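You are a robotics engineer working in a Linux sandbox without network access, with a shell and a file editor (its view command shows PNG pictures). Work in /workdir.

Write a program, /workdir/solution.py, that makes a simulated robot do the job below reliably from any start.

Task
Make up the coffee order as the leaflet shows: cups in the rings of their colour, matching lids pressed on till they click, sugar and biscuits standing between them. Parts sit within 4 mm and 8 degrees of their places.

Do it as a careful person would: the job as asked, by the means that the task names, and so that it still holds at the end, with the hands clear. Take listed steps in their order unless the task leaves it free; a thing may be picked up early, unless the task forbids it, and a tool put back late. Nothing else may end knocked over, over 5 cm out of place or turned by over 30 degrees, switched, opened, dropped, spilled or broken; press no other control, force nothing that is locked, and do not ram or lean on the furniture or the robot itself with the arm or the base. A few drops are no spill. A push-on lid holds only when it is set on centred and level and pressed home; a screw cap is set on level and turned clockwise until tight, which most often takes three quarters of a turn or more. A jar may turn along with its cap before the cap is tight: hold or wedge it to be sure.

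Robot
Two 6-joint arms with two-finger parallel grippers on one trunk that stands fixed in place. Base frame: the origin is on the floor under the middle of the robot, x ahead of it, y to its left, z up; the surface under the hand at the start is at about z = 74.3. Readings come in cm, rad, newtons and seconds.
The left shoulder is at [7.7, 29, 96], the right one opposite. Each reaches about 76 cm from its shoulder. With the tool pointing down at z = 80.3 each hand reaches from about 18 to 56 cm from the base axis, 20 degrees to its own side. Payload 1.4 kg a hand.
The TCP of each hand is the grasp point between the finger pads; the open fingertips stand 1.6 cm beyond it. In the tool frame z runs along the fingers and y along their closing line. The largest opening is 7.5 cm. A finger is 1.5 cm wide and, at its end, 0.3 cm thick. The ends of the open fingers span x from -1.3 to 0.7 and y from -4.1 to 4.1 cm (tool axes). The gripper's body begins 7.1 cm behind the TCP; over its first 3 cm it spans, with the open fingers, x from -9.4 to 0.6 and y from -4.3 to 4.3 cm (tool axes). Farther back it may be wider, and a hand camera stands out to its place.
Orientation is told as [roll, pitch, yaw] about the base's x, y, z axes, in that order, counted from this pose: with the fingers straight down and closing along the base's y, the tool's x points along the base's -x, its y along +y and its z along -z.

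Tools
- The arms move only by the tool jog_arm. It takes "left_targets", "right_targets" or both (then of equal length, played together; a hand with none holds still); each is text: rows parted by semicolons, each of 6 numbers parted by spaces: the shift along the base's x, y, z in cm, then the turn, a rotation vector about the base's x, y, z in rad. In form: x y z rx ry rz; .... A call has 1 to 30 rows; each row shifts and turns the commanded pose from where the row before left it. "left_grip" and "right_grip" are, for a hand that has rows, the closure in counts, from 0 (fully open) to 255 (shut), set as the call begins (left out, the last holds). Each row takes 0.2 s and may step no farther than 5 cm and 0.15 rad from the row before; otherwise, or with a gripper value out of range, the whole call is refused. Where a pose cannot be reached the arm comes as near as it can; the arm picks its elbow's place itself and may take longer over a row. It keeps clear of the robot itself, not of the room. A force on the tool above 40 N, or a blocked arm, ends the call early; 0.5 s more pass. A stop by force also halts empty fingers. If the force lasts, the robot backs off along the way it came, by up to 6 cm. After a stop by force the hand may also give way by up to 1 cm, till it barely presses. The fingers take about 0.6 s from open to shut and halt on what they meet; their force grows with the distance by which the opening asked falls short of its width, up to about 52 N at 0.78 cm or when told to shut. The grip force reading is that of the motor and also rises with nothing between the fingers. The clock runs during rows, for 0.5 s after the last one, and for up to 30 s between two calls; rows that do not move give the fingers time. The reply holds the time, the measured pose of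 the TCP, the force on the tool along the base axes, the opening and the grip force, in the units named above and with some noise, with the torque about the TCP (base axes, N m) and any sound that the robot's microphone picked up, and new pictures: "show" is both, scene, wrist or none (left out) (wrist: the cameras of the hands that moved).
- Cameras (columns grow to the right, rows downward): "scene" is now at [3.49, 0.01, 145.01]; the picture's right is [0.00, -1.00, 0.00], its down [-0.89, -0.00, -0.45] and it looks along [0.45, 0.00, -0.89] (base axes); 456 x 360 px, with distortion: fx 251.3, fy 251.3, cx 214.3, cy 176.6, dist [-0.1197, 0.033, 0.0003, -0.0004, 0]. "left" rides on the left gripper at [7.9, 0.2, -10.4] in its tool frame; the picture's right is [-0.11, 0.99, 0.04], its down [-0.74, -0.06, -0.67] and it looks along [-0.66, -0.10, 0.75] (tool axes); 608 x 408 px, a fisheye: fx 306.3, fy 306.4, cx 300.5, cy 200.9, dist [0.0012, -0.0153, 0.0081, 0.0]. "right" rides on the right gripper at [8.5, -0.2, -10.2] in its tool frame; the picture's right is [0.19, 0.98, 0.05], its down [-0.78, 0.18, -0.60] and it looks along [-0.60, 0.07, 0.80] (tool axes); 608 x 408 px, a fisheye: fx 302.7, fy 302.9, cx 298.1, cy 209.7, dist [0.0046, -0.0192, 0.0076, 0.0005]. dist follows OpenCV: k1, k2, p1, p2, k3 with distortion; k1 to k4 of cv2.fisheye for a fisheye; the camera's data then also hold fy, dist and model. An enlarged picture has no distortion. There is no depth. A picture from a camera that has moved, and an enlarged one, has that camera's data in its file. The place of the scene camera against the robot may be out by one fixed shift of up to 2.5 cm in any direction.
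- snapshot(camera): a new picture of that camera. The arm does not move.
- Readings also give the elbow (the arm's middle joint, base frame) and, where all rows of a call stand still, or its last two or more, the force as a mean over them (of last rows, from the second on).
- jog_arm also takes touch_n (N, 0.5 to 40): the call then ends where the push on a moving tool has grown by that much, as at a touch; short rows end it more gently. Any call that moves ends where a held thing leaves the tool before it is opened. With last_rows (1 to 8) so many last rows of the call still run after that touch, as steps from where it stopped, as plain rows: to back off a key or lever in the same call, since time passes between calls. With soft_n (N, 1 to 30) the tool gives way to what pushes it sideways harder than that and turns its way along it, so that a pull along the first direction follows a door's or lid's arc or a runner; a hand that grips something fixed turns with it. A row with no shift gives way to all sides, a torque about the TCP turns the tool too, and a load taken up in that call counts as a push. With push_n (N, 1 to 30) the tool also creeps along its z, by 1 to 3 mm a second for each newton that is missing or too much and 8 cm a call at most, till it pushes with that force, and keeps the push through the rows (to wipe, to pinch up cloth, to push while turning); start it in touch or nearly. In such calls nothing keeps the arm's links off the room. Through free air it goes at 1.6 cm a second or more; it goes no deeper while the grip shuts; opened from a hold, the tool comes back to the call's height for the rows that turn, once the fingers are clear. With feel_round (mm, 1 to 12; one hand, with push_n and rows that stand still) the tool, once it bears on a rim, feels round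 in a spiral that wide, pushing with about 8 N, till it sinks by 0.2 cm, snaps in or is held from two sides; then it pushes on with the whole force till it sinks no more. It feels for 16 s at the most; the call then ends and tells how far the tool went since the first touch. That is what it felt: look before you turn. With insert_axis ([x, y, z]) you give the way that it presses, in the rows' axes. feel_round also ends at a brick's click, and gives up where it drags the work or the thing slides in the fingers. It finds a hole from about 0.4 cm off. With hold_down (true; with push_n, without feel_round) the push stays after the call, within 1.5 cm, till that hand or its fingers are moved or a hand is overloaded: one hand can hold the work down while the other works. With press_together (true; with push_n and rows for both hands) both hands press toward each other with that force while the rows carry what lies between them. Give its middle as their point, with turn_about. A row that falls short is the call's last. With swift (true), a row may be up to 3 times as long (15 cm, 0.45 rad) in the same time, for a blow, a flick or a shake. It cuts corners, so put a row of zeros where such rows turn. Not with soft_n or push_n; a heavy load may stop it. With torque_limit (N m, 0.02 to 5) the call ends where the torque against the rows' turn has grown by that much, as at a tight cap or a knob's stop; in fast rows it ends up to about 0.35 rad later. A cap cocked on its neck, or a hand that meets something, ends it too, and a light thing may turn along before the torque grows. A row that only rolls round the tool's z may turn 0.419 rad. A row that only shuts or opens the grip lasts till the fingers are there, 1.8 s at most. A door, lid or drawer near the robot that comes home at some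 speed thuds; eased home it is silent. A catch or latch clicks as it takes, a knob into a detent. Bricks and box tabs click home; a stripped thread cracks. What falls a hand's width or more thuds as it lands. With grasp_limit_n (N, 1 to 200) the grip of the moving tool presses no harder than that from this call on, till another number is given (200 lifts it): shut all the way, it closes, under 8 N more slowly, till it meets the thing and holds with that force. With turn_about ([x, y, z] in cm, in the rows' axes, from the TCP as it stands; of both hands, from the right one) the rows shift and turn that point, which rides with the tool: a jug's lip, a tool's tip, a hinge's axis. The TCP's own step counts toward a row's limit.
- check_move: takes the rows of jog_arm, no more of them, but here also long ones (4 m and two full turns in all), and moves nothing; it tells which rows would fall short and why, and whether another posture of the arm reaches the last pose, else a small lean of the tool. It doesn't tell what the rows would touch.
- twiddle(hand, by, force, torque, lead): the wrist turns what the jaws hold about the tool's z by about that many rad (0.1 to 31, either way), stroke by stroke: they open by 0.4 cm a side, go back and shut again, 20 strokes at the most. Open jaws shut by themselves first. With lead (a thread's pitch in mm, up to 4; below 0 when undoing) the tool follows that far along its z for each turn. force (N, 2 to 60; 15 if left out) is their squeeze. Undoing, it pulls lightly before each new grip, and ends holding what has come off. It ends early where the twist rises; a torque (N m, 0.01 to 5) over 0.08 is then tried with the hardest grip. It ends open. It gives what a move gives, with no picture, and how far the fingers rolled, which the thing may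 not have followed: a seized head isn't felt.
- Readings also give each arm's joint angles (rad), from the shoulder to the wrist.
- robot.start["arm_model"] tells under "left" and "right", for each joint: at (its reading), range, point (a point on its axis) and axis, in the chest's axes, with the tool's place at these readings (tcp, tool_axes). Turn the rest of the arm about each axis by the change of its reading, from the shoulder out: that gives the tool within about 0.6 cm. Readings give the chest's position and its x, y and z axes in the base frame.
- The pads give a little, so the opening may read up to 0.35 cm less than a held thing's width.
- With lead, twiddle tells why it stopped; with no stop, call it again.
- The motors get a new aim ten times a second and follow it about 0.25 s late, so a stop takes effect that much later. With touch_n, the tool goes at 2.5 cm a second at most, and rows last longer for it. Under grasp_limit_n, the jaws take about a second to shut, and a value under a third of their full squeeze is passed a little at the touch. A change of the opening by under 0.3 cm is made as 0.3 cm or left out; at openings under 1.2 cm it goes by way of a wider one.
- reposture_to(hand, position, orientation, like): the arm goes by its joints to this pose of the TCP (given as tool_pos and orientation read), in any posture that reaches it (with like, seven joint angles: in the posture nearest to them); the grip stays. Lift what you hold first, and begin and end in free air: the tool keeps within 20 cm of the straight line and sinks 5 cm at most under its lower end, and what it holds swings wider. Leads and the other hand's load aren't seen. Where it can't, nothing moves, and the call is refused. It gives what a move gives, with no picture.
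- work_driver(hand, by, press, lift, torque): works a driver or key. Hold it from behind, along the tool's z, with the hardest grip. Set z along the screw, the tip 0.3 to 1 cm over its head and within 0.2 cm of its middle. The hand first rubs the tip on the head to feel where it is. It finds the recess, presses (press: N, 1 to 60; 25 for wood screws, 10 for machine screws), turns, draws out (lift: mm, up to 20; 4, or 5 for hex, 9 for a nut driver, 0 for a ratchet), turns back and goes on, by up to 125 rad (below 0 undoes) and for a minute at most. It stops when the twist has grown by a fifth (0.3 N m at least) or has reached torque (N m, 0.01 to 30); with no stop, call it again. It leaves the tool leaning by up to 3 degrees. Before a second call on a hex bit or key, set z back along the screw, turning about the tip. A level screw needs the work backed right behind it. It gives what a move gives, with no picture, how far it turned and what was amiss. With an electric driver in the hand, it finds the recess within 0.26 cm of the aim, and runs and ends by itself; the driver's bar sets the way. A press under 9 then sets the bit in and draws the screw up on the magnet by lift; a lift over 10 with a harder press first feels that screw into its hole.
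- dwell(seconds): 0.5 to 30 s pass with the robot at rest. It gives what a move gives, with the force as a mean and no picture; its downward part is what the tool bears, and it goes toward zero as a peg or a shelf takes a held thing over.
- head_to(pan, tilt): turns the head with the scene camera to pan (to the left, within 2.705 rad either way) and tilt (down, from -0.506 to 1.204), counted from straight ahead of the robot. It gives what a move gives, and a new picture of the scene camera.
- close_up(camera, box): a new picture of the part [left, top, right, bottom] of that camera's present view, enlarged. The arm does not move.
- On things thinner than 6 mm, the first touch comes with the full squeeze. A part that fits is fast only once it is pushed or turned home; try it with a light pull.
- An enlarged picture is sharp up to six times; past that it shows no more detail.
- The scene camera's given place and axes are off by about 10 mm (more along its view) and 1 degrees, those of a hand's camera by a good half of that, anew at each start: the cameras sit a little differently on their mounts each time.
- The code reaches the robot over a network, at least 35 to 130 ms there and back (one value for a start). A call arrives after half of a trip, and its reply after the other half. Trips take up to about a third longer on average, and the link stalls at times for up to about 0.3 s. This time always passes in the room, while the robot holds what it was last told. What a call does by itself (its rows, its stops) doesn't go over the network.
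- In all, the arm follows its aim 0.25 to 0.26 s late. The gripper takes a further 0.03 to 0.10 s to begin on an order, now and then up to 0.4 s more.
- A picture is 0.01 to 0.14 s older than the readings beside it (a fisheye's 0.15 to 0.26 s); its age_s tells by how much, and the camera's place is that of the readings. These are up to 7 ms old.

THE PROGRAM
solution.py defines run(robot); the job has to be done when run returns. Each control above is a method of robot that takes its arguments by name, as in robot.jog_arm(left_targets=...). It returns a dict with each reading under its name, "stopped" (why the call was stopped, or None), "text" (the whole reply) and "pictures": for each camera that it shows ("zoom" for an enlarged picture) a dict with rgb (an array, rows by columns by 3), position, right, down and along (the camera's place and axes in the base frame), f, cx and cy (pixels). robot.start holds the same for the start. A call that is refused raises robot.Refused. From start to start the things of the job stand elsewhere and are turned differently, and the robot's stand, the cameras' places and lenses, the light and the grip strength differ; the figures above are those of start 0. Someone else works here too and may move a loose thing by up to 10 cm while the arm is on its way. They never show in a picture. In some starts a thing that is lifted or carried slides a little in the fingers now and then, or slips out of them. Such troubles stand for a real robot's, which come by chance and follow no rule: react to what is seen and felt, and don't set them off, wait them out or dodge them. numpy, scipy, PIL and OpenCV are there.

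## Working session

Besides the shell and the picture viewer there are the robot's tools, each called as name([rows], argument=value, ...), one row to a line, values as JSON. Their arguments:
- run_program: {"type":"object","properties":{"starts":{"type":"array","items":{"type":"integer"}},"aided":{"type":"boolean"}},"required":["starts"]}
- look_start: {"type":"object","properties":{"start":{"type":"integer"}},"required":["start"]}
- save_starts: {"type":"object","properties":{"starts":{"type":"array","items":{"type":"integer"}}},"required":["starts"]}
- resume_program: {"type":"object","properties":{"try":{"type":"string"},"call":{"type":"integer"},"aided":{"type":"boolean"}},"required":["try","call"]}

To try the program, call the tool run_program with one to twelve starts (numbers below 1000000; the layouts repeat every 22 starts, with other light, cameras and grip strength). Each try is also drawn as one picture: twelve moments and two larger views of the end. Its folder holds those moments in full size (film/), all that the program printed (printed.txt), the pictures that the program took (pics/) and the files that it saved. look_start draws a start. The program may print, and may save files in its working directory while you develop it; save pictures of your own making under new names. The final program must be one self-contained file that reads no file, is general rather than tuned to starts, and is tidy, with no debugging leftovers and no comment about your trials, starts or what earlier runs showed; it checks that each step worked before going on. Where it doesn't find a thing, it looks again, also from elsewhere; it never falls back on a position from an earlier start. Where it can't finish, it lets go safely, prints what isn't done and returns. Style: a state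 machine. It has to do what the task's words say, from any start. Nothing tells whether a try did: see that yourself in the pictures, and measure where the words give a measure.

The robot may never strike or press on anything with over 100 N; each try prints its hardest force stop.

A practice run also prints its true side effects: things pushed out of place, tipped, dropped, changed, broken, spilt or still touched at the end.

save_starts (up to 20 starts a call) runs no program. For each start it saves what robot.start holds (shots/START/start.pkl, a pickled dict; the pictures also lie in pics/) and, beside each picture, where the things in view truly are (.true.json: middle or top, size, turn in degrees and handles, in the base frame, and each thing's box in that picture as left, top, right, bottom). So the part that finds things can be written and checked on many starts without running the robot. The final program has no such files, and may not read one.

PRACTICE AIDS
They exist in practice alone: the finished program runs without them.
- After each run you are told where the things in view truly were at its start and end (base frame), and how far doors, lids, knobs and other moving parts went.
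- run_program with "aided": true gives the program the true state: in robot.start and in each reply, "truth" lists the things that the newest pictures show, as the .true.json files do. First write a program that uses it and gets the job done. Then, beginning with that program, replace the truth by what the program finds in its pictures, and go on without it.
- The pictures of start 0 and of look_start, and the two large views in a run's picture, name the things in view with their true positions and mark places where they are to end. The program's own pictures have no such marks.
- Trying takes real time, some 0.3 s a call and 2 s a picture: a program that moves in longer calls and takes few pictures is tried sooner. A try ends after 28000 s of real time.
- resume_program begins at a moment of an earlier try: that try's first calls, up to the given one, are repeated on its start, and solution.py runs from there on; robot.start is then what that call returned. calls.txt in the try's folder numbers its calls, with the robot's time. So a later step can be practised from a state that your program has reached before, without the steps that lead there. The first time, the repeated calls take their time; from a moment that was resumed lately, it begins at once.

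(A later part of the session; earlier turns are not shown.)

View /workdir/runs/041_start0/film.png

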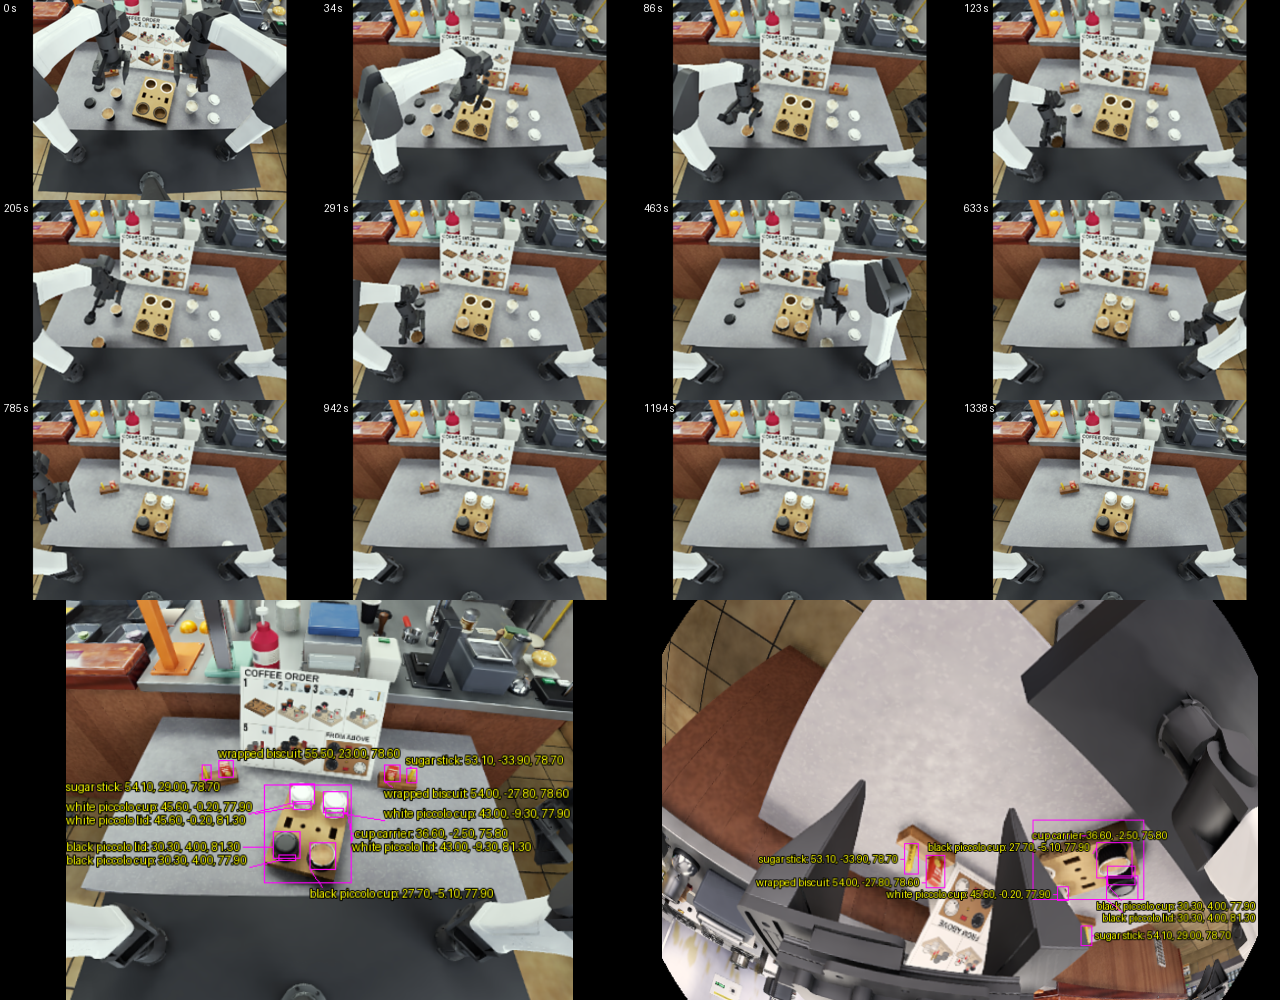

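```bash
cd /workdir && ./mk.sh final; awk 'length>100' solution.py; grep -n -i "truth\|pickle\|open(\|debug\|start [0-9]\|trial\|earlier" solution.py; md5sum solution.py; cp -r parts dev/parts_042; cp solution.py dev/final_042.py; sed -n 1,330p parts/2_shapes.py
```

```text
2247 solution.py
NO ATTR mean
UNUSED ZYZ
UNUSED MORPH_CLOSE
UNUSED INTER_LINEAR
UNUSED MORPH_OPEN
a16f7d5c7bcc84dc443e06cf0fd3d99a  solution.py
# ---------------------------------------------------------------- shapes

# A tint weighs red, green and blue so that the inside of an outline scores above its outside.
ANY = (0.0, 0.0, 0.0)
DARK = (-0.5, -0.3, -0.2)
LIGHT = (0.1, 0.3, 0.6)
YELLOW = (0.0, 0.7, -0.7)
RED = (0.7, -0.7, 0.0)
BROWN = (0.7, 0.0, -0.7)

# Sizes of the set at scale 1; the scale itself is measured.
CARRIER_HALF, CARRIER_TOP, CARRIER_FLOOR = (12.2, 9.0), 3.0, 0.4
RING_AT, RING_RADIUS, WELL_RADIUS = (7.8, 4.6), 3.5, 2.7
SLOT_AT, SLOT_HALF = 6.2, (1.625, 0.925)
HOLE_AT, HOLE_RADIUS = 2.1, 0.7
CADDY_HALF, CADDY_TOP, CADDY_FLOOR, POCKET_AT = (5.8, 2.2), 2.6, 0.6, 3.0
CUP_RADIUS, MOUTH_RADIUS, CUP_HEIGHT = 3.12, 2.89, 6.14
LID_RADIUS, LID_SHOULDER, DOME_RADIUS, LID_HEIGHT = 3.33, 0.58, 2.66, 1.59
STICK_RADIUS, STICK_LENGTH = 0.615, 7.4
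BISCUIT_HALF, BISCUIT_LENGTH, BISCUIT_BANDS = (1.5, 0.8), 7.2, ((0.11, 0.42), (6.69, 7.09))

SLIM = ("stick", "biscuit")
RESTING_TILTS = {"cup": (0, 82, 180), "lid": (0, 180), "stick": (0, 90), "biscuit": (0, 90)}
PLATE_EDGE, PLATE_BOTTOM = 16.9, 81.0
OPENING = 7.5
FINGERTIP = 1.6


def circle(radius, z, count=48, centre=(0, 0)):
    angles = np.arange(count) * 2 * np.pi / count
    return np.c_[centre[0] + radius * np.cos(angles), centre[1] + radius * np.sin(angles),
                 np.full(count, z)]


def rectangle(half, z, centre=(0, 0)):
    corners = np.array([(1, 1), (-1, 1), (-1, -1), (1, -1)]) * half + centre
    return np.c_[corners, np.full(4, z)]


def revolved(profile, count=48):
    return np.vstack([circle(radius, z, count) for radius, z in profile])


def edge_samples(start, end, spacing, face_a, face_b, inside, tint):
    """Rows of: point, direction, normals of the two faces that meet, inner point, tint."""
    count = max(1, round(norm(end - start) / spacing))
    return [(start + (end - start) * (i + 0.5) / count, unit(end - start), face_a, face_b,
             inside, tint) for i in range(count)]


class Solid:
    """A convex part of a thing. With no tint it only hides what lies behind it."""

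    def __init__(self, corners, tint=None, spacing=0.4):
        self.corners = corners = np.asarray(corners, float)
        hull = ConvexHull(corners)
        self.planes = np.unique(hull.equations.round(5), axis=0)
        faces, rows = hull.equations[:, :3], []
        for a, neighbours in enumerate(hull.neighbors if tint else []):
            for across, b in enumerate(neighbours):
                if a < b and faces[a] @ faces[b] < 0.99999:
                    start, end = corners[np.delete(hull.simplices[a], across)]
                    rows += edge_samples(start, end, spacing, faces[a], faces[b],
                                         corners.mean(axis=0), tint)
        self.edges = np.reshape(rows, (-1, 6, 3))

    def crossed(self, eye, points, margin, reach=1.0):
        """Whether the line from the eye to each point meets the solid grown by the margin."""
        room = margin - self.planes[:, :3] @ eye - self.planes[:, 3]
        rate = (points - eye) @ self.planes[:, :3].T + 1e-12
        enter = np.where(rate < 0, room / rate, 0).max(axis=1)
        leave = np.where(rate > 0, room / rate, reach).min(axis=1)
        return enter < np.minimum(leave, reach)

    def distance(self, points):
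        return (points @ self.planes[:, :3].T + self.planes[:, 3]).max(axis=-1)


class Shape:
    """Solids, and marks: closed lines that run anticlockwise on a face, each with its tint."""

    def __init__(self, solids, marks=(), looseness=0.035):
        self.solids, self.marks, self.looseness = solids, list(marks), looseness
        self.corners = np.vstack([solid.corners for solid in solids])
        self.middle = (self.corners.min(axis=0) + self.corners.max(axis=0)) / 2
        rows = []
        for line, tint in marks:
            face = unit(np.cross(line[1] - line[0], line[2] - line[1]))
            for start, end in zip(line, np.roll(line, 1, axis=0)):
                rows += edge_samples(start, end, 0.4, face, np.zeros(3), line.mean(axis=0), tint)
        self.edges = np.reshape(rows, (-1, 6, 3))

    def marked(self, marks):
        return Shape(self.solids, self.marks + marks, self.looseness)

    def outline(self, eye):
        """The edge samples that show from the eye: the silhouette and the marks."""
        def facing(edges):
            faces = np.einsum("nfk,nk->nf", edges[:, 2:4], eye - edges[:, 0]) > 0
            return edges[faces[:, 0] != faces[:, 1]]

        shown = []
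        for solid in self.solids:
            edges = facing(solid.edges)
            for other in self.solids:
                if other is not solid:
                    edges = edges[~other.crossed(eye, edges[:, 0], 0.01, reach=2.0)]
            shown.append(edges)
        return np.vstack(shown + [facing(self.edges)])


def carrier_shape():
    marks = []
    for side in (1, -1):
        for end, tint in ((1, LIGHT), (-1, DARK)):
            centre = (end * RING_AT[0], side * RING_AT[1])
            marks.append((circle(RING_RADIUS, CARRIER_TOP, 48, centre), tint))
        marks.append((rectangle(SLOT_HALF, CARRIER_TOP, (0, side * SLOT_AT)), DARK))
        marks.append((circle(HOLE_RADIUS, CARRIER_TOP, 24, (0, side * HOLE_AT)), DARK))
    block = np.vstack([rectangle(CARRIER_HALF, z) for z in (0, CARRIER_TOP)])
    return Shape([Solid(block, BROWN, 1.2)], marks)


def cup_shape():
    wall = revolved([(2.28, 0), (CUP_RADIUS - 0.1, CUP_HEIGHT - 0.22)])
    rim = revolved([(CUP_RADIUS - 0.08, CUP_HEIGHT - 0.22), (CUP_RADIUS, CUP_HEIGHT - 0.1),
                    (CUP_RADIUS, CUP_HEIGHT)])
    return Shape([Solid(wall, ANY), Solid(rim, ANY)])


def lid_shape(tint):
    skirt = revolved([(LID_RADIUS, 0), (LID_RADIUS - 0.05, LID_SHOULDER)])
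    dome = revolved([(DOME_RADIUS + 0.15, LID_SHOULDER), (DOME_RADIUS - 0.12, LID_HEIGHT)])
    return Shape([Solid(skirt, tint), Solid(dome, tint)])


def stick_shape(round_up_to, looseness):
    """A sugar stick. Fingers flatten it for good, so a held one is round only at its foot."""
    profile = [(0.4, 0), (STICK_RADIUS, 0.32), (STICK_RADIUS, round_up_to - 0.32),
               (0.4, round_up_to)]
    solids = [Solid(revolved(profile, 20), YELLOW, 0.2)]
    if round_up_to < STICK_LENGTH:
        solids.append(Solid(revolved([(0.65, round_up_to - 0.4), (0.65, STICK_LENGTH)], 20)))
    return Shape(solids, looseness=looseness)


def biscuit_shape():
    (x, y), bevel, foot = BISCUIT_HALF, 0.15, BISCUIT_BANDS[0][1]
    body = [rectangle(half, z) for half in ((x, y - bevel), (x - bevel, y))
            for z in (foot, BISCUIT_LENGTH - bevel)]
    body.append(rectangle((x - bevel, y - bevel), BISCUIT_LENGTH))
    seam = lattice((-x, x), (-y, y), (0, foot))
    bands = [np.array([(1.3, y, low), (-1.3, y, low), (-1.3, y, high), (1.3, y, high)])
             for low, high in BISCUIT_BANDS]
    return Shape([Solid(np.vstack(body), RED, 0.25), Solid(seam)],
                 [(band * (side, side, 1), LIGHT) for band in bands for side in (1, -1)])


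def leaflet_shape():
    """A board that leans back, with the room under it and its brown picture of the carrier."""
    def panel(right, left, low, high):
        return np.array([(0.7 * z, y, z) for y, z in ((right, low), (right, high), (left, high),
                                                      (left, low))])

    board, picture = panel(-21.4, 21.4, 0.2, 25), panel(-19.6, -5.5, 1.4, 9.5)
    return Shape([Solid(np.vstack([board, board * (1, 1, 0)]))],
                 [(board, LIGHT), (picture, BROWN), (picture, DARK)], looseness=0.3)


def plate_shape():
    """The plate on which the arms stand, with the room under it that no hand can enter."""
    section = [(-20, 85.3), (PLATE_EDGE, 85.3), (PLATE_EDGE, PLATE_BOTTOM), (9, 70), (-20, 70)]
    return Shape([Solid([(x, y, z) for x, z in section for y in (-43.8, 43.8)])])


# Cross-sections of a finger in tool axes: z, x from, x to, thickness.
FINGER = [(FINGERTIP, -0.57, 0.6, 0.285), (-1.0, -2.6, 0.72, 0.66), (-3.6, -5.4, 0.7, 1.7),
          (-5.6, -9.2, 0.6, 2.6)]


def finger_shape(side):
    def section(z, back, front, thickness):
        return lattice((back, front), (0, side * thickness), (z,))
    return Shape([Solid(np.vstack([section(*a), section(*b)])) for a, b in zip(FINGER, FINGER[1:])])


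def fingertips_shape():
    """The ends of the two open fingers."""
    solids = []
    for side in (1, -1):
        for i, solid in enumerate(finger_shape(side).solids):
            corners = solid.corners + (0, side * OPENING / 2, 0)
            solids.append(Solid(corners, None if i else DARK, 0.07))
    return Shape(solids)


SHAPES = {
    "carrier": carrier_shape(),
    "black cup": cup_shape(), "white cup": cup_shape(),
    "near cup": cup_shape().marked([(circle(MOUTH_RADIUS, CUP_HEIGHT - 0.03), DARK)]),
    "black lid": lid_shape(DARK), "white lid": lid_shape(ANY),
    "sugar stick": stick_shape(STICK_LENGTH, 0.2), "held stick": stick_shape(3.8, 0.05),
    "foot of a stick": stick_shape(2.0, 0.03),
    "biscuit": biscuit_shape(),
    "caddy": Shape([Solid(np.vstack([rectangle(CADDY_HALF, z) for z in (0, CADDY_TOP)]), BROWN)]),
    "leaflet": leaflet_shape(),
    "plate": plate_shape(),
    "left finger": finger_shape(1), "right finger": finger_shape(-1),
    "palm": Shape([Solid(lattice((-9.4, 0.6), (-6.5, 6.5), (-8.5, -5.6)))]),
    "fingertips": fingertips_shape(),
}
# A part that has fallen is known by more marks, which tell its top from its foot.
TELLING_MARKS = {
    "cup": [(circle(CUP_RADIUS, CUP_HEIGHT), LIGHT), (circle(2.3, 0)[::-1], LIGHT),
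            *SHAPES["near cup"].marks],
    "lid": [(circle(2.03, LID_HEIGHT, 24), ANY), (circle(2.54, LID_HEIGHT, 24), ANY),
            (circle(3.28, LID_SHOULDER, 24), ANY), (circle(2.65, 0.5)[::-1], ANY)],
    "stick": [],
    "biscuit": [(circle(0.92, BISCUIT_HALF[1], 24, (3.0, -0.42))[:, [1, 2, 0]] * (side, side, 1),
                 YELLOW) for side in (1, -1)],
}
SHAPES.update({f"fallen {name}": shape.marked(marks) for name, shape in SHAPES.items()
               for kind, marks in TELLING_MARKS.items() if kind in name})


@dataclass(eq=False)
class Thing:
    """A shape at a pose; the origin is the middle of its foot. A fit adds how well it matched."""
    name: str
    pose: np.ndarray
    scale: float = 1.0
    match: float = 0.0
    seen: int = 0
    doubt: np.ndarray = None

    @property
    def kind(self):
        return self.name.split()[-1]

    @property
    def position(self):
        return self.pose[:3, 3]

    def world(self, points):
        return put(self.pose, np.multiply(points, self.scale))

    def local(self, points):
        return (points - self.position) @ self.pose[:3, :3] / self.scale

    def corners(self):
        return self.world(SHAPES[self.name].corners)

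    def middle(self):
        return self.world(SHAPES[self.name].middle)

    def bottom(self):
        return self.corners()[:, 2].min()

    def top(self):
        return self.corners()[:, 2].max()

    def stands(self):
        return tilt_of(self.pose) < 6 * DEG

    def moved(self, motion):
        return replace(self, pose=motion @ self.pose)

    def from_near(self):
        """The thing as a hand sees it from close by, where both edges of a cup's rim show."""
        return replace(self, name="near cup" if self.kind == "cup" else self.name)

    def centred(self, middle, rotation):
        """The thing with these axes and with its middle at this point."""
        offset = self.scale * rotation @ SHAPES[self.name].middle
        return replace(self, pose=frame(rotation, middle - offset))

    def flipped(self):
        """The thing turned end for end."""
        return self.centred(self.middle(), self.pose[:3, :3] * (-1, 1, -1))

    def distance(self, points):
        local = self.local(points)
        return self.scale * np.min([s.distance(local) for s in SHAPES[self.name].solids], axis=0)

    def hides(self, eye, points):
        eye, points = self.local(eye), self.local(points)
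        return np.any([s.crossed(eye, points, 0.12) for s in SHAPES[self.name].solids], axis=0)


# ---------------------------------------------------------------- fitting outlines

PRINT_SPACING = 0.03


def doubts(across, height, tilt=0.0, yaw=0.0):
    """The covariance of a pose that is uncertain by so many cm and degrees."""
    spread = [across, across, height, tilt * DEG, tilt * DEG, yaw * DEG]
    return np.diag(np.maximum(spread, 1e-5) ** 2)


def outline(view, thing, screens=()):
    """Points of the thing's outline that no screen hides, their pixels, normals and tints."""
    eye = view.pose[:3, 3]
    edges = SHAPES[thing.name].outline(thing.local(eye))
    edges = edges[view.shows(view.project(thing.world(edges[:, 0])))]
    for screen in screens:
        edges = edges[~screen.hides(eye, thing.world(edges[:, 0]))]
    points = thing.world(edges[:, 0])
    pixels = view.project(points)
    along = unit(view.project(thing.world(edges[:, 0] + 0.01 * edges[:, 1])) - pixels)
    inward = view.project(thing.world(0.99 * edges[:, 0] + 0.01 * edges[:, 4])) - pixels
    normals = along[:, ::-1] * (1, -1)
    normals *= np.where((normals * inward).sum(axis=1) > 0, -1, 1)[:, None]
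    return points, pixels, normals, edges[:, 5]


def edge_strength(steps, tints):
    """How well outward colour steps (points x places x rgb) suit the tint of each point."""
    tinted = -np.einsum("npk,nk->np", steps, tints)
    return np.where(tints.any(axis=1)[:, None], tinted, 0.6 * norm(steps, axis=2))


def sweep(view, thing, shifts, blur, screens=()):
    """For each shift of the thing, the share of its outline that lies within blur of an edge."""
    points, _, normals, tints = outline(view, thing, screens)
    if len(points) < 10:
        return np.zeros(len(shifts))
    stride = 1 + len(points) // 80
    points, normals, tints = points[::stride], normals[::stride], tints[::stride]
    pixels = view.project(points[:, None] + shifts)
```

run_program(starts=[540,541,542,543,544,545,546,547,548,549,550,551])

```text
start 540: the program ran to its end; ended at 1169 s after 1011 calls; force stops 0; side effects: none; picture: runs/042_start540/film.png
truly, at the start (base frame, cm): cup carrier middle [40.5, 2.5, 76.0], turned 57.0 degrees; black piccolo cup middle [30.6, 23.6, 77.5], turned -98.0 degrees; black piccolo cup middle [45.7, 20.5, 77.5], turned -109.0 degrees; white piccolo cup middle [36.3, -20.6, 77.5], turned -114.0 degrees; white piccolo cup middle [46.9, -24.1, 77.5], turned -80.0 degrees; wrapped biscuit middle [61.5, 25.7, 78.6], turned 83.0 degrees; sugar stick middle [62.2, 31.5, 78.8]; wrapped biscuit middle [58.0, -25.8, 78.6], turned 83.0 degrees; sugar stick middle [57.2, -31.6, 78.8]; black piccolo lid middle [35.7, 35.4, 75.3], turned -106.0 degrees; black piccolo lid middle [51.7, 31.6, 75.3], turned -46.0 degrees; white piccolo lid middle [29.2, -33.9, 75.3], turned 36.0 degrees; white piccolo lid middle [47.9, -36.8, 75.3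], turned 47.0 degrees; sugar caddy middle [57.6, -28.5, 75.8], turned -97.0 degrees; leaflet middle [73.9, -1.2, 86.9], turned -82.0 degrees
truly, at the end (base frame, cm): cup carrier middle [40.8, 2.6, 76.0], turned 58.0 degrees; black piccolo cup middle [40.5, -6.3, 77.9], turned -104.0 degrees; black piccolo cup middle [32.8, -1.6, 77.9], turned -142.0 degrees; white piccolo cup middle [41.2, 11.3, 77.9], turned -85.0 degrees; white piccolo cup middle [48.9, 6.8, 77.9], turned -61.0 degrees; wrapped biscuit middle [35.7, 5.8, 78.4], turned 57.0 degrees; sugar stick middle [42.6, 1.4, 78.6]; wrapped biscuit middle [46.0, -0.6, 78.4], turned 59.0 degrees; sugar stick middle [39.1, 3.8, 78.5]; black piccolo lid middle [40.5, -6.3, 81.3], turned -168.0 degrees; black piccolo lid middle [32.8, -1.6, 81.3], turned -102.0 degrees; white piccolo lid middle [48.9, 6.8, 81.3], turned 138.0 degrees; white piccolo lid middle [41.2, 11.3, 81.3], turned 99.0 degrees
The order is made up.

start 541: the program ran to its end; ended at 1630 s after 869 calls; force stops 0; side effects: none; picture: runs/042_start541/film.png
truly, at the start (base frame, cm): cup carrier middle [41.5, 5.4, 75.4], turned -173.0 degrees; black piccolo cup middle [29.6, 24.2, 77.1], turned -79.0 degrees; black piccolo cup middle [46.2, 22.5, 77.1], turned -79.0 degrees; white piccolo cup middle [41.2, -8.8, 77.1], turned -73.0 degrees; white piccolo cup middle [52.6, -8.7, 77.1], turned -93.0 degrees; wrapped biscuit middle [56.6, 28.1, 78.2], turned 88.0 degrees; sugar stick middle [56.8, 34.3, 78.4]; wrapped biscuit middle [59.6, -16.8, 78.2], turned 102.0 degrees; sugar stick middle [60.8, -22.8, 78.3]; black piccolo lid middle [30.5, 34.0, 74.7], turned -46.0 degrees; black piccolo lid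 middle [41.0, 34.5, 74.7], turned -40.0 degrees; white piccolo lid middle [41.4, -32.1, 74.7], turned 10.0 degrees; white piccolo lid middle [51.5, -33.2, 74.7], turned 144.0 degrees; sugar caddy middle [56.7, 31.0, 75.2], turned -92.0 degrees
truly, at the end (base frame, cm): cup carrier middle [41.7, 5.5, 75.4], turned -174.0 degrees; black piccolo cup middle [49.3, 11.0, 77.5], turned -63.0 degrees; black piccolo cup middle [50.4, 1.6, 77.5], turned -94.0 degrees; white piccolo cup middle [33.3, 9.3, 77.5], turned -51.0 degrees; white piccolo cup middle [34.4, -0.2, 77.5], turned -76.0 degrees; wrapped biscuit middle [42.5, -0.8, 78.0], turned 6.0 degrees; sugar stick middle [41.5, 7.6, 78.2]; wrapped biscuit middle [58.9, -18.4, 78.3], turned 100.0 degrees; sugar stick middle [42.0, 3.3, 78.2]; black piccolo lid middle [49.3, 11.0, 81.0], turned -114.0 degrees; black piccolo lid middle [50.4, 1.6, 81.0], turned -74.0 degrees; white piccolo lid middle [33.3, 9.3, 81.0], turned -7.0 degrees; white piccolo lid middle [34.4, -0.2, 81.0], turned -158.0 degrees
Not done: biscuit

start 542: the program ran to its end; ended at 1037 s after 780 calls; force stops 0; side effects: none; picture: runs/042_start542/film.png
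truly, at the start (base frame, cm): cup carrier middle [45.2, 10.0, 76.3], turned -165.0 degrees; black piccolo cup middle [31.8, 27.2, 77.9], turned 35.0 degrees; black piccolo cup middle [43.6, 25.9, 77.9], turned -68.0 degrees; white piccolo cup middle [39.3, -14.6, 77.9], turned -61.0 degrees; white piccolo cup middle [54.5, -4.4, 77.9], turned -70.0 degrees; wrapped biscuit middle [55.3, 32.4, 79.1], turned 107.0 degrees; sugar stick middle [53.5, 38.3, 79.2]; wrapped biscuit middle [70.0, -13.4, 79.1], turned 95.0 degrees; black piccolo lid middle [28.0, 36.5, 75.5], turned -2.0 degrees; black piccolo lid middle [40.8, 40.2, 75.5], turned -11.0 degrees; white piccolo lid middle [37.1, -27.7, 75.5], turned -12.0 degrees; white piccolo lid middle [52.1, -15.2, 75.5], turned 77.0 degrees; sugar caddy middle [54.5, 35.2, 76.1], turned -73.0 degrees
truly, at the end (base frame, cm): cup carrier middle [45.4, 10.0, 76.3], turned -165.0 degrees; black piccolo cup middle [54.4, 7.5, 78.3], turned 45.0 degrees; black piccolo cup middle [51.9, 16.7, 78.3], turned -88.0 degrees; white piccolo cup middle [38.8, 3.3, 78.3], turned -45.0 degrees; white piccolo cup middle [36.6, 12.6, 78.3], turned -47.0 degrees; wrapped biscuit middle [43.8, 16.2, 78.8], turned 13.0 degrees; sugar stick middle [46.0, 7.9, 79.0]; wrapped biscuit middle [47.1, 3.8, 78.8], turned -166.0 degrees; sugar stick middle [44.9, 12.1, 79.0]; black piccolo lid middle [54.4, 7.5, 81.8], turned -90.0 degrees; black piccolo lid middle [51.9, 16.7, 81.8], turned -48.0 degrees; white piccolo lid middle [36.6, 12.6, 81.8], turned 38.0 degrees; white piccolo lid middle [38.8, 3.3, 81.8], turned 116.0 degrees; sugar caddy middle [54.5, 35.2, 76.1], turned -73.0 degrees
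truly, parts that move: label print key slides from 0 (shut) to 3 (open) mm: -0 at the start, -0 to -0 on the way, -0 at the end
The order is made up.

start 543: the program ran to its end; ended at 994 s after 701 calls; force stops 0; side effects: none; picture: runs/042_start543/film.png
truly, at the start (base frame, cm): cup carrier middle [49.2, 3.6, 75.9], turned 1.0 degrees; black piccolo cup middle [40.4, 20.3, 77.5], turned -98.0 degrees; black piccolo cup middle [50.9, 24.9, 77.5], turned -94.0 degrees; white piccolo cup middle [37.5, -18.7, 77.5], turned -82.0 degrees; white piccolo cup middle [54.1, -13.6, 77.5], turned -82.0 degrees; wrapped biscuit middle [62.9, 27.3, 78.6], turned 99.0 degrees; sugar stick middle [61.9, 33.2, 78.7]; wrapped biscuit middle [56.2, -23.1, 78.6], turned 99.0 degrees; sugar stick middle [57.1, -29.0, 78.7]; black piccolo lid middle [38.3, 41.3, 75.2], turned -105.0 degrees; black piccolo lid middle [50.9, 35.8, 75.2], turned -37.0 degrees; white piccolo lid middle [34.2, -34.1, 75.2], turned -4.0 degrees; white piccolo lid middle [47.8, -31.3, 75.2], turned 41.0 degrees; sugar caddy middle [62.4, 30.0, 75.7], turned -81.0 degrees; sugar caddy middle [56.6, -25.8, 75.7], turned -81.0 degrees
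truly, at the end (base frame, cm): cup carrier middle [49.7, 3.5, 75.9], turned 1.0 degrees; black piccolo cup middle [41.7, 7.9, 77.9], turned -118.0 degrees; black piccolo cup middle [42.0, -1.4, 77.9], turned -129.0 degrees; white piccolo cup middle [57.5, 8.2, 77.9], turned -47.0 degrees; white piccolo cup middle [57.5, -0.9, 77.9], turned -78.0 degrees; wrapped biscuit middle [49.6, 9.5, 78.4], turned 1.0 degrees; sugar stick middle [49.6, 5.6, 78.5]; wrapped biscuit middle [49.9, -2.6, 78.4], turned -178.0 degrees; sugar stick middle [49.7, 1.4, 78.5]; black piccolo lid middle [41.7, 7.9, 81.3], turned -162.0 degrees; black piccolo lid middle [42.0, -1.4, 81.3], turned -84.0 degrees; white piccolo lid middle [57.5, 8.2, 81.3], turned 46.0 degrees; white piccolo lid middle [57.5, -0.9, 81.3], turned 63.0 degrees
The order is made up.

start 544: the program ran to its end; ended at 932 s after 678 calls; force stops 0; side effects: none; picture: runs/042_start544/film.png
truly, at the start (base frame, cm): cup carrier middle [42.4, 4.1, 75.8], turned -7.0 degrees; black piccolo cup middle [36.7, 21.8, 77.5], turned 67.0 degrees; black piccolo cup middle [49.0, 22.2, 77.5], turned -57.0 degrees; white piccolo cup middle [35.9, -16.9, 77.5], turned -133.0 degrees; white piccolo cup middle [47.5, -19.0, 77.5], turned 152.0 degrees; wrapped biscuit middle [59.0, 24.2, 78.7], turned 89.0 degrees; sugar stick middle [59.1, 30.6, 78.8]; wrapped biscuit middle [58.1, -16.5, 78.7], turned 78.0 degrees; sugar stick middle [56.7, -22.7, 78.8]; black piccolo lid middle [34.0, 33.6, 75.1], turned -91.0 degrees; black piccolo lid middle [44.9, 37.1, 75.1], turned -42.0 degrees; white piccolo lid middle [36.5, -33.2, 75.1], turned 85.0 degrees; white piccolo lid middle [47.8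, -37.7, 75.1], turned 74.0 degrees; sugar caddy middle [57.5, -19.4, 75.6], turned -102.0 degrees; sugar caddy middle [59.1, 27.2, 75.6], turned -91.0 degrees
truly, at the end (base frame, cm): cup carrier middle [42.7, 4.2, 75.8], turned -7.0 degrees; black piccolo cup middle [35.2, 9.9, 77.9], turned 46.0 degrees; black piccolo cup middle [34.0, 0.2, 77.9], turned -84.0 degrees; white piccolo cup middle [51.6, 8.0, 77.9], turned -101.0 degrees; white piccolo cup middle [50.3, -1.7, 77.9], turned 164.0 degrees; wrapped biscuit middle [43.6, 10.8, 78.5], turned -8.0 degrees; sugar stick middle [43.0, 6.4, 78.6]; wrapped biscuit middle [41.9, -2.3, 78.5], turned 174.0 degrees; sugar stick middle [42.4, 1.9, 78.6]; black piccolo lid middle [35.2, 9.9, 81.5], turned -132.0 degrees; black piccolo lid middle [34.0, 0.2, 81.5], turned -96.0 degrees; white piccolo lid middle [50.3, -1.7, 81.6], turned 119.0 degrees; white piccolo lid middle [51.6, 8.0, 81.5], turned 120.0 degrees
The order is made up.

start 545: the program ran to its end; ended at 976 s after 737 calls; force stops 0; side effects: none; picture: runs/042_start545/film.png
truly, at the start (base frame, cm): cup carrier middle [34.6, 5.3, 76.0], turned -86.0 degrees; black piccolo cup middle [27.4, 26.1, 77.6], turned -84.0 degrees; black piccolo cup middle [48.5, 26.0, 77.6], turned -115.0 degrees; white piccolo cup middle [39.4, -15.8, 77.6], turned -82.0 degrees; white piccolo cup middle [54.9, -6.1, 77.6], turned -54.0 degrees; wrapped biscuit middle [66.5, 25.0, 78.7], turned 74.0 degrees; sugar stick middle [68.2, 30.9, 78.9]; wrapped biscuit middle [56.9, -17.6, 78.7], turned 93.0 degrees; sugar stick middle [57.2, -23.6, 78.9]; black piccolo lid middle [35.2, 35.1, 75.3], turned -117.0 degrees; black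 piccolo lid middle [49.8, 39.9, 75.3], turned -30.0 degrees; white piccolo lid middle [32.5, -28.4, 75.3], turned 30.0 degrees; white piccolo lid middle [44.4, -30.9, 75.3], turned 51.0 degrees; sugar caddy middle [57.0, -20.4, 75.8], turned -87.0 degrees
truly, at the end (base frame, cm): cup carrier middle [34.9, 5.4, 76.0], turned -86.0 degrees; black piccolo cup middle [30.0, 12.9, 78.0], turned -100.0 degrees; black piccolo cup middle [39.1, 13.5, 78.0], turned -136.0 degrees; white piccolo cup middle [40.1, -2.2, 78.0], turned -68.0 degrees; white piccolo cup middle [30.9, -2.6, 78.0], turned -25.0 degrees; wrapped biscuit middle [41.2, 5.7, 78.5], turned 93.0 degrees; sugar stick middle [32.8, 5.2, 78.7]; wrapped biscuit middle [28.7, 5.1, 78.5], turned 93.0 degrees; sugar stick middle [37.1, 5.6, 78.7]; black piccolo lid middle [39.1, 13.5, 81.5], turned -149.0 degrees; black piccolo lid middle [30.0, 12.9, 81.5], turned -82.0 degrees; white piccolo lid middle [40.1, -2.2, 81.5], turned 38.0 degrees; white piccolo lid middle [30.9, -2.6, 81.5], turned 105.0 degrees
The order is made up.

start 546: the program ran to its end; ended at 1056 s after 712 calls; force stops 0; side effects: none; picture: runs/042_start546/film.png
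truly, at the start (base frame, cm): cup carrier middle [33.0, 3.0, 76.0], turned 79.0 degrees; black piccolo cup middle [32.7, 22.4, 77.5], turned -85.0 degrees; black piccolo cup middle [52.5, 11.3, 77.5], turned -80.0 degrees; white piccolo cup middle [24.6, -16.8, 77.5], turned -107.0 degrees; white piccolo cup middle [33.8, -18.5, 77.5], turned -103.0 degrees; wrapped biscuit middle [43.7, 19.4, 78.6], turned 77.0 degrees; sugar stick middle [45.0, 25.1, 78.7]; wrapped biscuit middle [54.7, -24.5, 78.6], turned 95.0 degrees; sugar stick middle [55.2, -30.3, 78.7]; black piccolo lid middle [34.5, 37.3, 75.3], turned -87.0 degrees; black piccolo lid middle [50.3, 37.6, 75.3], turned -63.0 degrees; white piccolo lid middle [27.3, -32.3, 75.3], turned -8.0 degrees; white piccolo lid middle [39.0, -30.9, 75.3], turned -65.0 degrees; sugar caddy middle [55.0, -27.2, 75.8], turned -85.0 degrees; sugar caddy middle [44.3, 22.0, 75.8], turned -103.0 degrees; leaflet middle [69.0, 1.4, 88.6], turned -91.0 degrees
truly, at the end (base frame, cm): cup carrier middle [33.4, 3.0, 76.0], turned 79.0 degrees; black piccolo cup middle [27.4, -3.5, 77.9], turned -127.0 degrees; black piccolo cup middle [36.3, -5.3, 77.9], turned -107.0 degrees; white piccolo cup middle [39.2, 9.8, 77.9], turned -42.0 degrees; white piccolo cup middle [30.5, 11.2, 77.9], turned -73.0 degrees; wrapped biscuit middle [39.3, 1.8, 78.4], turned 78.0 degrees; sugar stick middle [35.4, 2.6, 78.5]; wrapped biscuit middle [27.4, 4.1, 78.4], turned 80.0 degrees; sugar stick middle [31.3, 3.4, 78.5]; black piccolo lid middle [36.3, -5.3, 81.2], turned -154.0 degrees; black piccolo lid middle [27.4, -3.5, 81.2], turned -129.0 degrees; white piccolo lid middle [39.2, 9.8, 81.2], turned 108.0 degrees; white piccolo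 lid middle [30.5, 11.2, 81.2], turned -3.0 degrees; sugar caddy middle [44.3, 22.0, 75.8], turned -103.0 degrees
The order is made up.

start 547: the program ran to its end; ended at 973 s after 705 calls; force stops 0; side effects: none; picture: runs/042_start547/film.png
truly, at the start (base frame, cm): cup carrier middle [42.6, 8.4, 75.5], turned 97.0 degrees; black piccolo cup middle [31.5, 32.6, 77.0], turned -56.0 degrees; black piccolo cup middle [42.3, 30.8, 77.0], turned -151.0 degrees; white piccolo cup middle [29.0, -12.0, 77.0], turned -130.0 degrees; white piccolo cup middle [48.4, -10.1, 77.0], turned -76.0 degrees; wrapped biscuit middle [57.9, 37.1, 78.0], turned 75.0 degrees; sugar stick middle [59.4, 42.5, 78.1]; wrapped biscuit middle [55.9, -17.9, 78.0], turned 112.0 degrees; sugar stick middle [57.9, -23.2, 78.1]; black piccolo lid middle [28.7, 42.2, 74.8], turned -121.0 degrees; black piccolo lid middle [46.8, 40.4, 74.8], turned -71.0 degrees; white piccolo lid middle [32.8, -27.6, 74.8], turned -14.0 degrees; white piccolo lid middle [48.7, -24.0, 74.8], turned 77.0 degrees; sugar caddy middle [58.6, 39.7, 75.3], turned -105.0 degrees; sugar caddy middle [56.8, -20.4, 75.3], turned -68.0 degrees; leaflet middle [70.6, 9.2, 87.1], turned -86.0 degrees
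truly, at the end (base frame, cm): cup carrier middle [43.1, 8.7, 75.5], turned 97.0 degrees; black piccolo cup middle [39.6, 0.9, 77.4], turned -111.0 degrees; black piccolo cup middle [48.3, 1.9, 77.4], turned 169.0 degrees; white piccolo cup middle [38.1, 15.5, 77.4], turned -89.0 degrees; white piccolo cup middle [46.6, 16.5, 77.4], turned -56.0 degrees; wrapped biscuit middle [37.3, 7.9, 77.8], turned 97.0 degrees; sugar stick middle [45.0, 9.0, 78.0]; wrapped biscuit middle [48.9, 9.5, 77.8], turned 98.0 degrees; sugar stick middle [41.2, 8.5, 78.0]; black piccolo lid middle [39.6, 0.9, 80.5], turned 142.0 degrees; black piccolo lid middle [48.3, 1.9, 80.5], turned -114.0 degrees; white piccolo lid middle [46.6, 16.5, 80.5], turned -4.0 degrees; white piccolo lid middle [38.1, 15.5, 80.5], turned 118.0 degrees
The order is made up.

start 548: the program ran to its end; ended at 1062 s after 760 calls; force stops 0; side effects: none; picture: runs/042_start548/film.png
truly, at the start (base frame, cm): cup carrier middle [41.5, 3.2, 75.0], turned 78.0 degrees; black piccolo cup middle [37.5, 24.8, 76.5], turned -136.0 degrees; black piccolo cup middle [46.9, 22.0, 76.5], turned -79.0 degrees; white piccolo cup middle [37.4, -18.8, 76.5], turned -101.0 degrees; white piccolo cup middle [50.5, -17.2, 76.5], turned 75.0 degrees; wrapped biscuit middle [58.2, 29.1, 77.6], turned 65.0 degrees; sugar stick middle [60.6, 34.4, 77.7]; wrapped biscuit middle [71.3, -17.9, 77.6], turned -102.0 degrees; sugar stick middle [70.0, -23.5, 77.7]; black piccolo lid middle [34.5, 39.1, 74.3], turned -62.0 degrees; black piccolo lid middle [46.7, 35.3, 74.3], turned 32.0 degrees; white piccolo lid middle [35.8, -29.7, 74.3], turned 25.0 degrees; white piccolo lid middle [48.1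, -32.6, 74.3], turned 38.0 degrees; sugar caddy middle [59.3, 31.6, 74.8], turned -115.0 degrees
truly, at the end (base frame, cm): cup carrier middle [41.9, 3.4, 75.0], turned 78.0 degrees; black piccolo cup middle [44.7, -5.0, 76.9], turned -166.0 degrees; black piccolo cup middle [36.0, -3.2, 76.9], turned -123.0 degrees; white piccolo cup middle [39.2, 11.8, 76.9], turned -68.0 degrees; white piccolo cup middle [47.8, 10.0, 76.9], turned 102.0 degrees; wrapped biscuit middle [47.8, 2.1, 77.4], turned 77.0 degrees; sugar stick middle [39.9, 3.8, 77.5]; wrapped biscuit middle [36.1, 4.6, 77.4], turned -102.0 degrees; sugar stick middle [43.9, 3.0, 77.5]; black piccolo lid middle [36.0, -3.2, 80.2], turned -138.0 degrees; black piccolo lid middle [44.7, -5.0, 80.2], turned -19.0 degrees; white piccolo lid middle [47.8, 10.0, 80.2], turned 69.0 degrees; white piccolo lid middle [39.2, 11.8, 80.2], turned 95.0 degrees
The order is made up.

start 549: the program ran to its end; ended at 1109 s after 884 calls; force stops 0; side effects: none; picture: runs/042_start549/film.png
truly, at the start (base frame, cm): cup carrier middle [44.1, 11.4, 74.7], turned -6.0 degrees; black piccolo cup middle [29.5, 29.7, 76.4], turned -116.0 degrees; black piccolo cup middle [41.2, 26.6, 76.4], turned -97.0 degrees; white piccolo cup middle [35.1, -13.6, 76.4], turned -75.0 degrees; white piccolo cup middle [46.6, -14.6, 76.4], turned -83.0 degrees; wrapped biscuit middle [64.8, 29.4, 77.5], turned -87.0 degrees; sugar stick middle [64.8, 35.6, 77.7]; wrapped biscuit middle [57.5, -17.2, 77.5], turned -88.0 degrees; sugar stick middle [57.5, -23.6, 77.7]; black piccolo lid middle [34.4, 38.4, 73.9], turned -116.0 degrees; black piccolo lid middle [51.0, 29.7, 73.9], turned -29.0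 degrees; white piccolo lid middle [29.1, -26.4, 73.9], turned 17.0 degrees; white piccolo lid middle [45.0, -24.2, 73.9], turned 90.0 degrees; sugar caddy middle [64.8, 32.4, 74.4], turned -90.0 degrees; sugar caddy middle [57.5, -20.2, 74.4], turned -90.0 degrees; leaflet middle [71.0, 0.6, 86.5], turned -90.0 degrees
truly, at the end (base frame, cm): cup carrier middle [44.4, 11.3, 74.7], turned -6.0 degrees; black piccolo cup middle [36.7, 17.0, 76.8], turned -67.0 degrees; black piccolo cup middle [35.8, 7.2, 76.8], turned -131.0 degrees; white piccolo cup middle [53.4, 15.2, 76.8], turned -33.0 degrees; white piccolo cup middle [52.3, 5.5, 76.8], turned -63.0 degrees; wrapped biscuit middle [45.2, 17.9, 77.3], turned 174.0 degrees; sugar stick middle [44.7, 13.5, 77.5]; wrapped biscuit middle [43.7, 4.9, 77.3], turned -6.0 degrees; sugar stick middle [44.2, 9.1, 77.5]; black piccolo lid middle [36.7, 17.0, 80.4], turned -155.0 degrees; black piccolo lid middle [35.8, 7.2, 80.4], turned -68.0 degrees; white piccolo lid middle [53.4, 15.2, 80.4], turned 71.0 degrees; white piccolo lid middle [52.3, 5.5, 80.4], turned 122.0 degrees
The order is made up.

start 550: the program ran to its end; ended at 1006 s after 802 calls; force stops 0; side effects: none; picture: runs/042_start550/film.png
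truly, at the start (base frame, cm): cup carrier middle [36.4, -2.5, 75.8], turned -16.0 degrees; black piccolo cup middle [26.2, 21.5, 77.4], turned -111.0 degrees; black piccolo cup middle [38.2, 18.6, 77.4], turned -131.0 degrees; white piccolo cup middle [30.1, -21.4, 77.4], turned -76.0 degrees; white piccolo cup middle [40.7, -23.2, 77.4], turned -111.0 degrees; wrapped biscuit middle [55.5, 23.0, 78.6], turned 103.0 degrees; sugar stick middle [54.1, 29.0, 78.7]; wrapped biscuit middle [54.0, -27.8, 78.6], turned 73.0 degrees; sugar stick middle [53.1, -33.9, 78.7]; black piccolo lid middle [34.5, 34.2, 75.1], turned -78.0 degrees; black piccolo lid middle [45.3, 30.6, 75.1], turned -50.0 degrees; white piccolo lid middle [25.1, -34.5, 75.1], turned -20.0 degrees; white piccolo lid middle [36.5, -37.2, 75.1], turned 7.0 degrees; sugar caddy middle [53.6, -30.7, 75.6], turned -99.0 degrees; sugar caddy middle [54.8, 25.8, 75.6], turned -77.0 degrees; leaflet middle [67.3, -2.8, 87.7], turned -99.0 degrees
truly, at the end (base frame, cm): cup carrier middle [36.7, -2.6, 75.8], turned -15.0 degrees; black piccolo cup middle [27.6, -5.1, 77.9], turned -118.0 degrees; black piccolo cup middle [30.3, 3.9, 77.9], turned -173.0 degrees; white piccolo cup middle [45.7, 0.0, 77.9], turned -84.0 degrees; white piccolo cup middle [43.2, -9.2, 77.9], turned -93.0 degrees; wrapped biscuit middle [35.1, -8.8, 78.4], turned -14.0 degrees; sugar stick middle [36.1, -4.7, 78.5]; wrapped biscuit middle [38.4, 3.6, 78.4], turned 166.0 degrees; sugar stick middle [37.3, -0.4, 78.5]; black piccolo lid middle [27.6, -5.1, 81.3], turned -148.0 degrees; black piccolo lid middle [30.3, 3.9, 81.3], turned -103.0 degrees; white piccolo lid middle [45.7, 0.0, 81.3], turned 100.0 degrees;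 white piccolo lid middle [43.2, -9.2, 81.3], turned 52.0 degrees; sugar caddy middle [53.5, -30.7, 75.6], turned -98.0 degrees
The order is made up.

start 551: the program ran to its end; ended at 1020 s after 736 calls; force stops 0; side effects: none; picture: runs/042_start551/film.png
truly, at the start (base frame, cm): cup carrier middle [46.8, 9.0, 74.6], turned -96.0 degrees; black piccolo cup middle [32.0, 23.4, 76.1], turned -79.0 degrees; black piccolo cup middle [46.7, 28.8, 76.1], turned -94.0 degrees; white piccolo cup middle [32.3, -15.5, 76.1], turned -87.0 degrees; white piccolo cup middle [39.5, -18.3, 76.1], turned -111.0 degrees; wrapped biscuit middle [60.5, 31.5, 77.1], turned 132.0 degrees; sugar stick middle [56.6, 35.7, 77.2]; wrapped biscuit middle [61.7, -10.7, 77.1], turned 96.0 degrees; sugar stick middle [62.3, -16.3, 77.2]; black piccolo lid middle [32.7, 36.3, 73.9], turned -48.0 degrees; black piccolo lid middle [46.5, 38.6, 73.9], turned -71.0 degrees; white piccolo lid middle [40.4, -27.8, 73.9], turned -25.0 degrees; white piccolo lid middle [50.1, -28.4, 73.9], turned 67.0 degrees; sugar caddy middle [58.7, 33.4, 74.4], turned -48.0 degrees; sugar caddy middle [62.0, -13.3, 74.4], turned -84.0 degrees
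truly, at the end (base frame, cm): cup carrier middle [47.1, 9.1, 74.6], turned -96.0 degrees; black piccolo cup middle [52.2, 15.9, 76.4], turned -55.0 degrees; black piccolo cup middle [43.5, 16.7, 76.4], turned -112.0 degrees; white piccolo cup middle [41.9, 2.2, 76.5], turned -63.0 degrees; white piccolo cup middle [50.8, 1.2, 76.4], turned -92.0 degrees; wrapped biscuit middle [53.0, 8.4, 76.9], turned 84.0 degrees; sugar stick middle [49.2, 8.9, 77.0]; wrapped biscuit middle [41.3, 9.6, 76.9], turned 84.0 degrees; sugar stick middle [45.1, 9.3, 77.1]; black piccolo lid middle [43.5, 16.7, 79.7], turned -97.0 degrees; black piccolo lid middle [52.2, 15.9, 79.7], turned -101.0 degrees; white piccolo lid middle [50.8, 1.2, 79.7], turned 4.0 degrees; white piccolo lid middle [41.9, 2.2, 79.7], turned 117.0 degrees
The order is made up.
```

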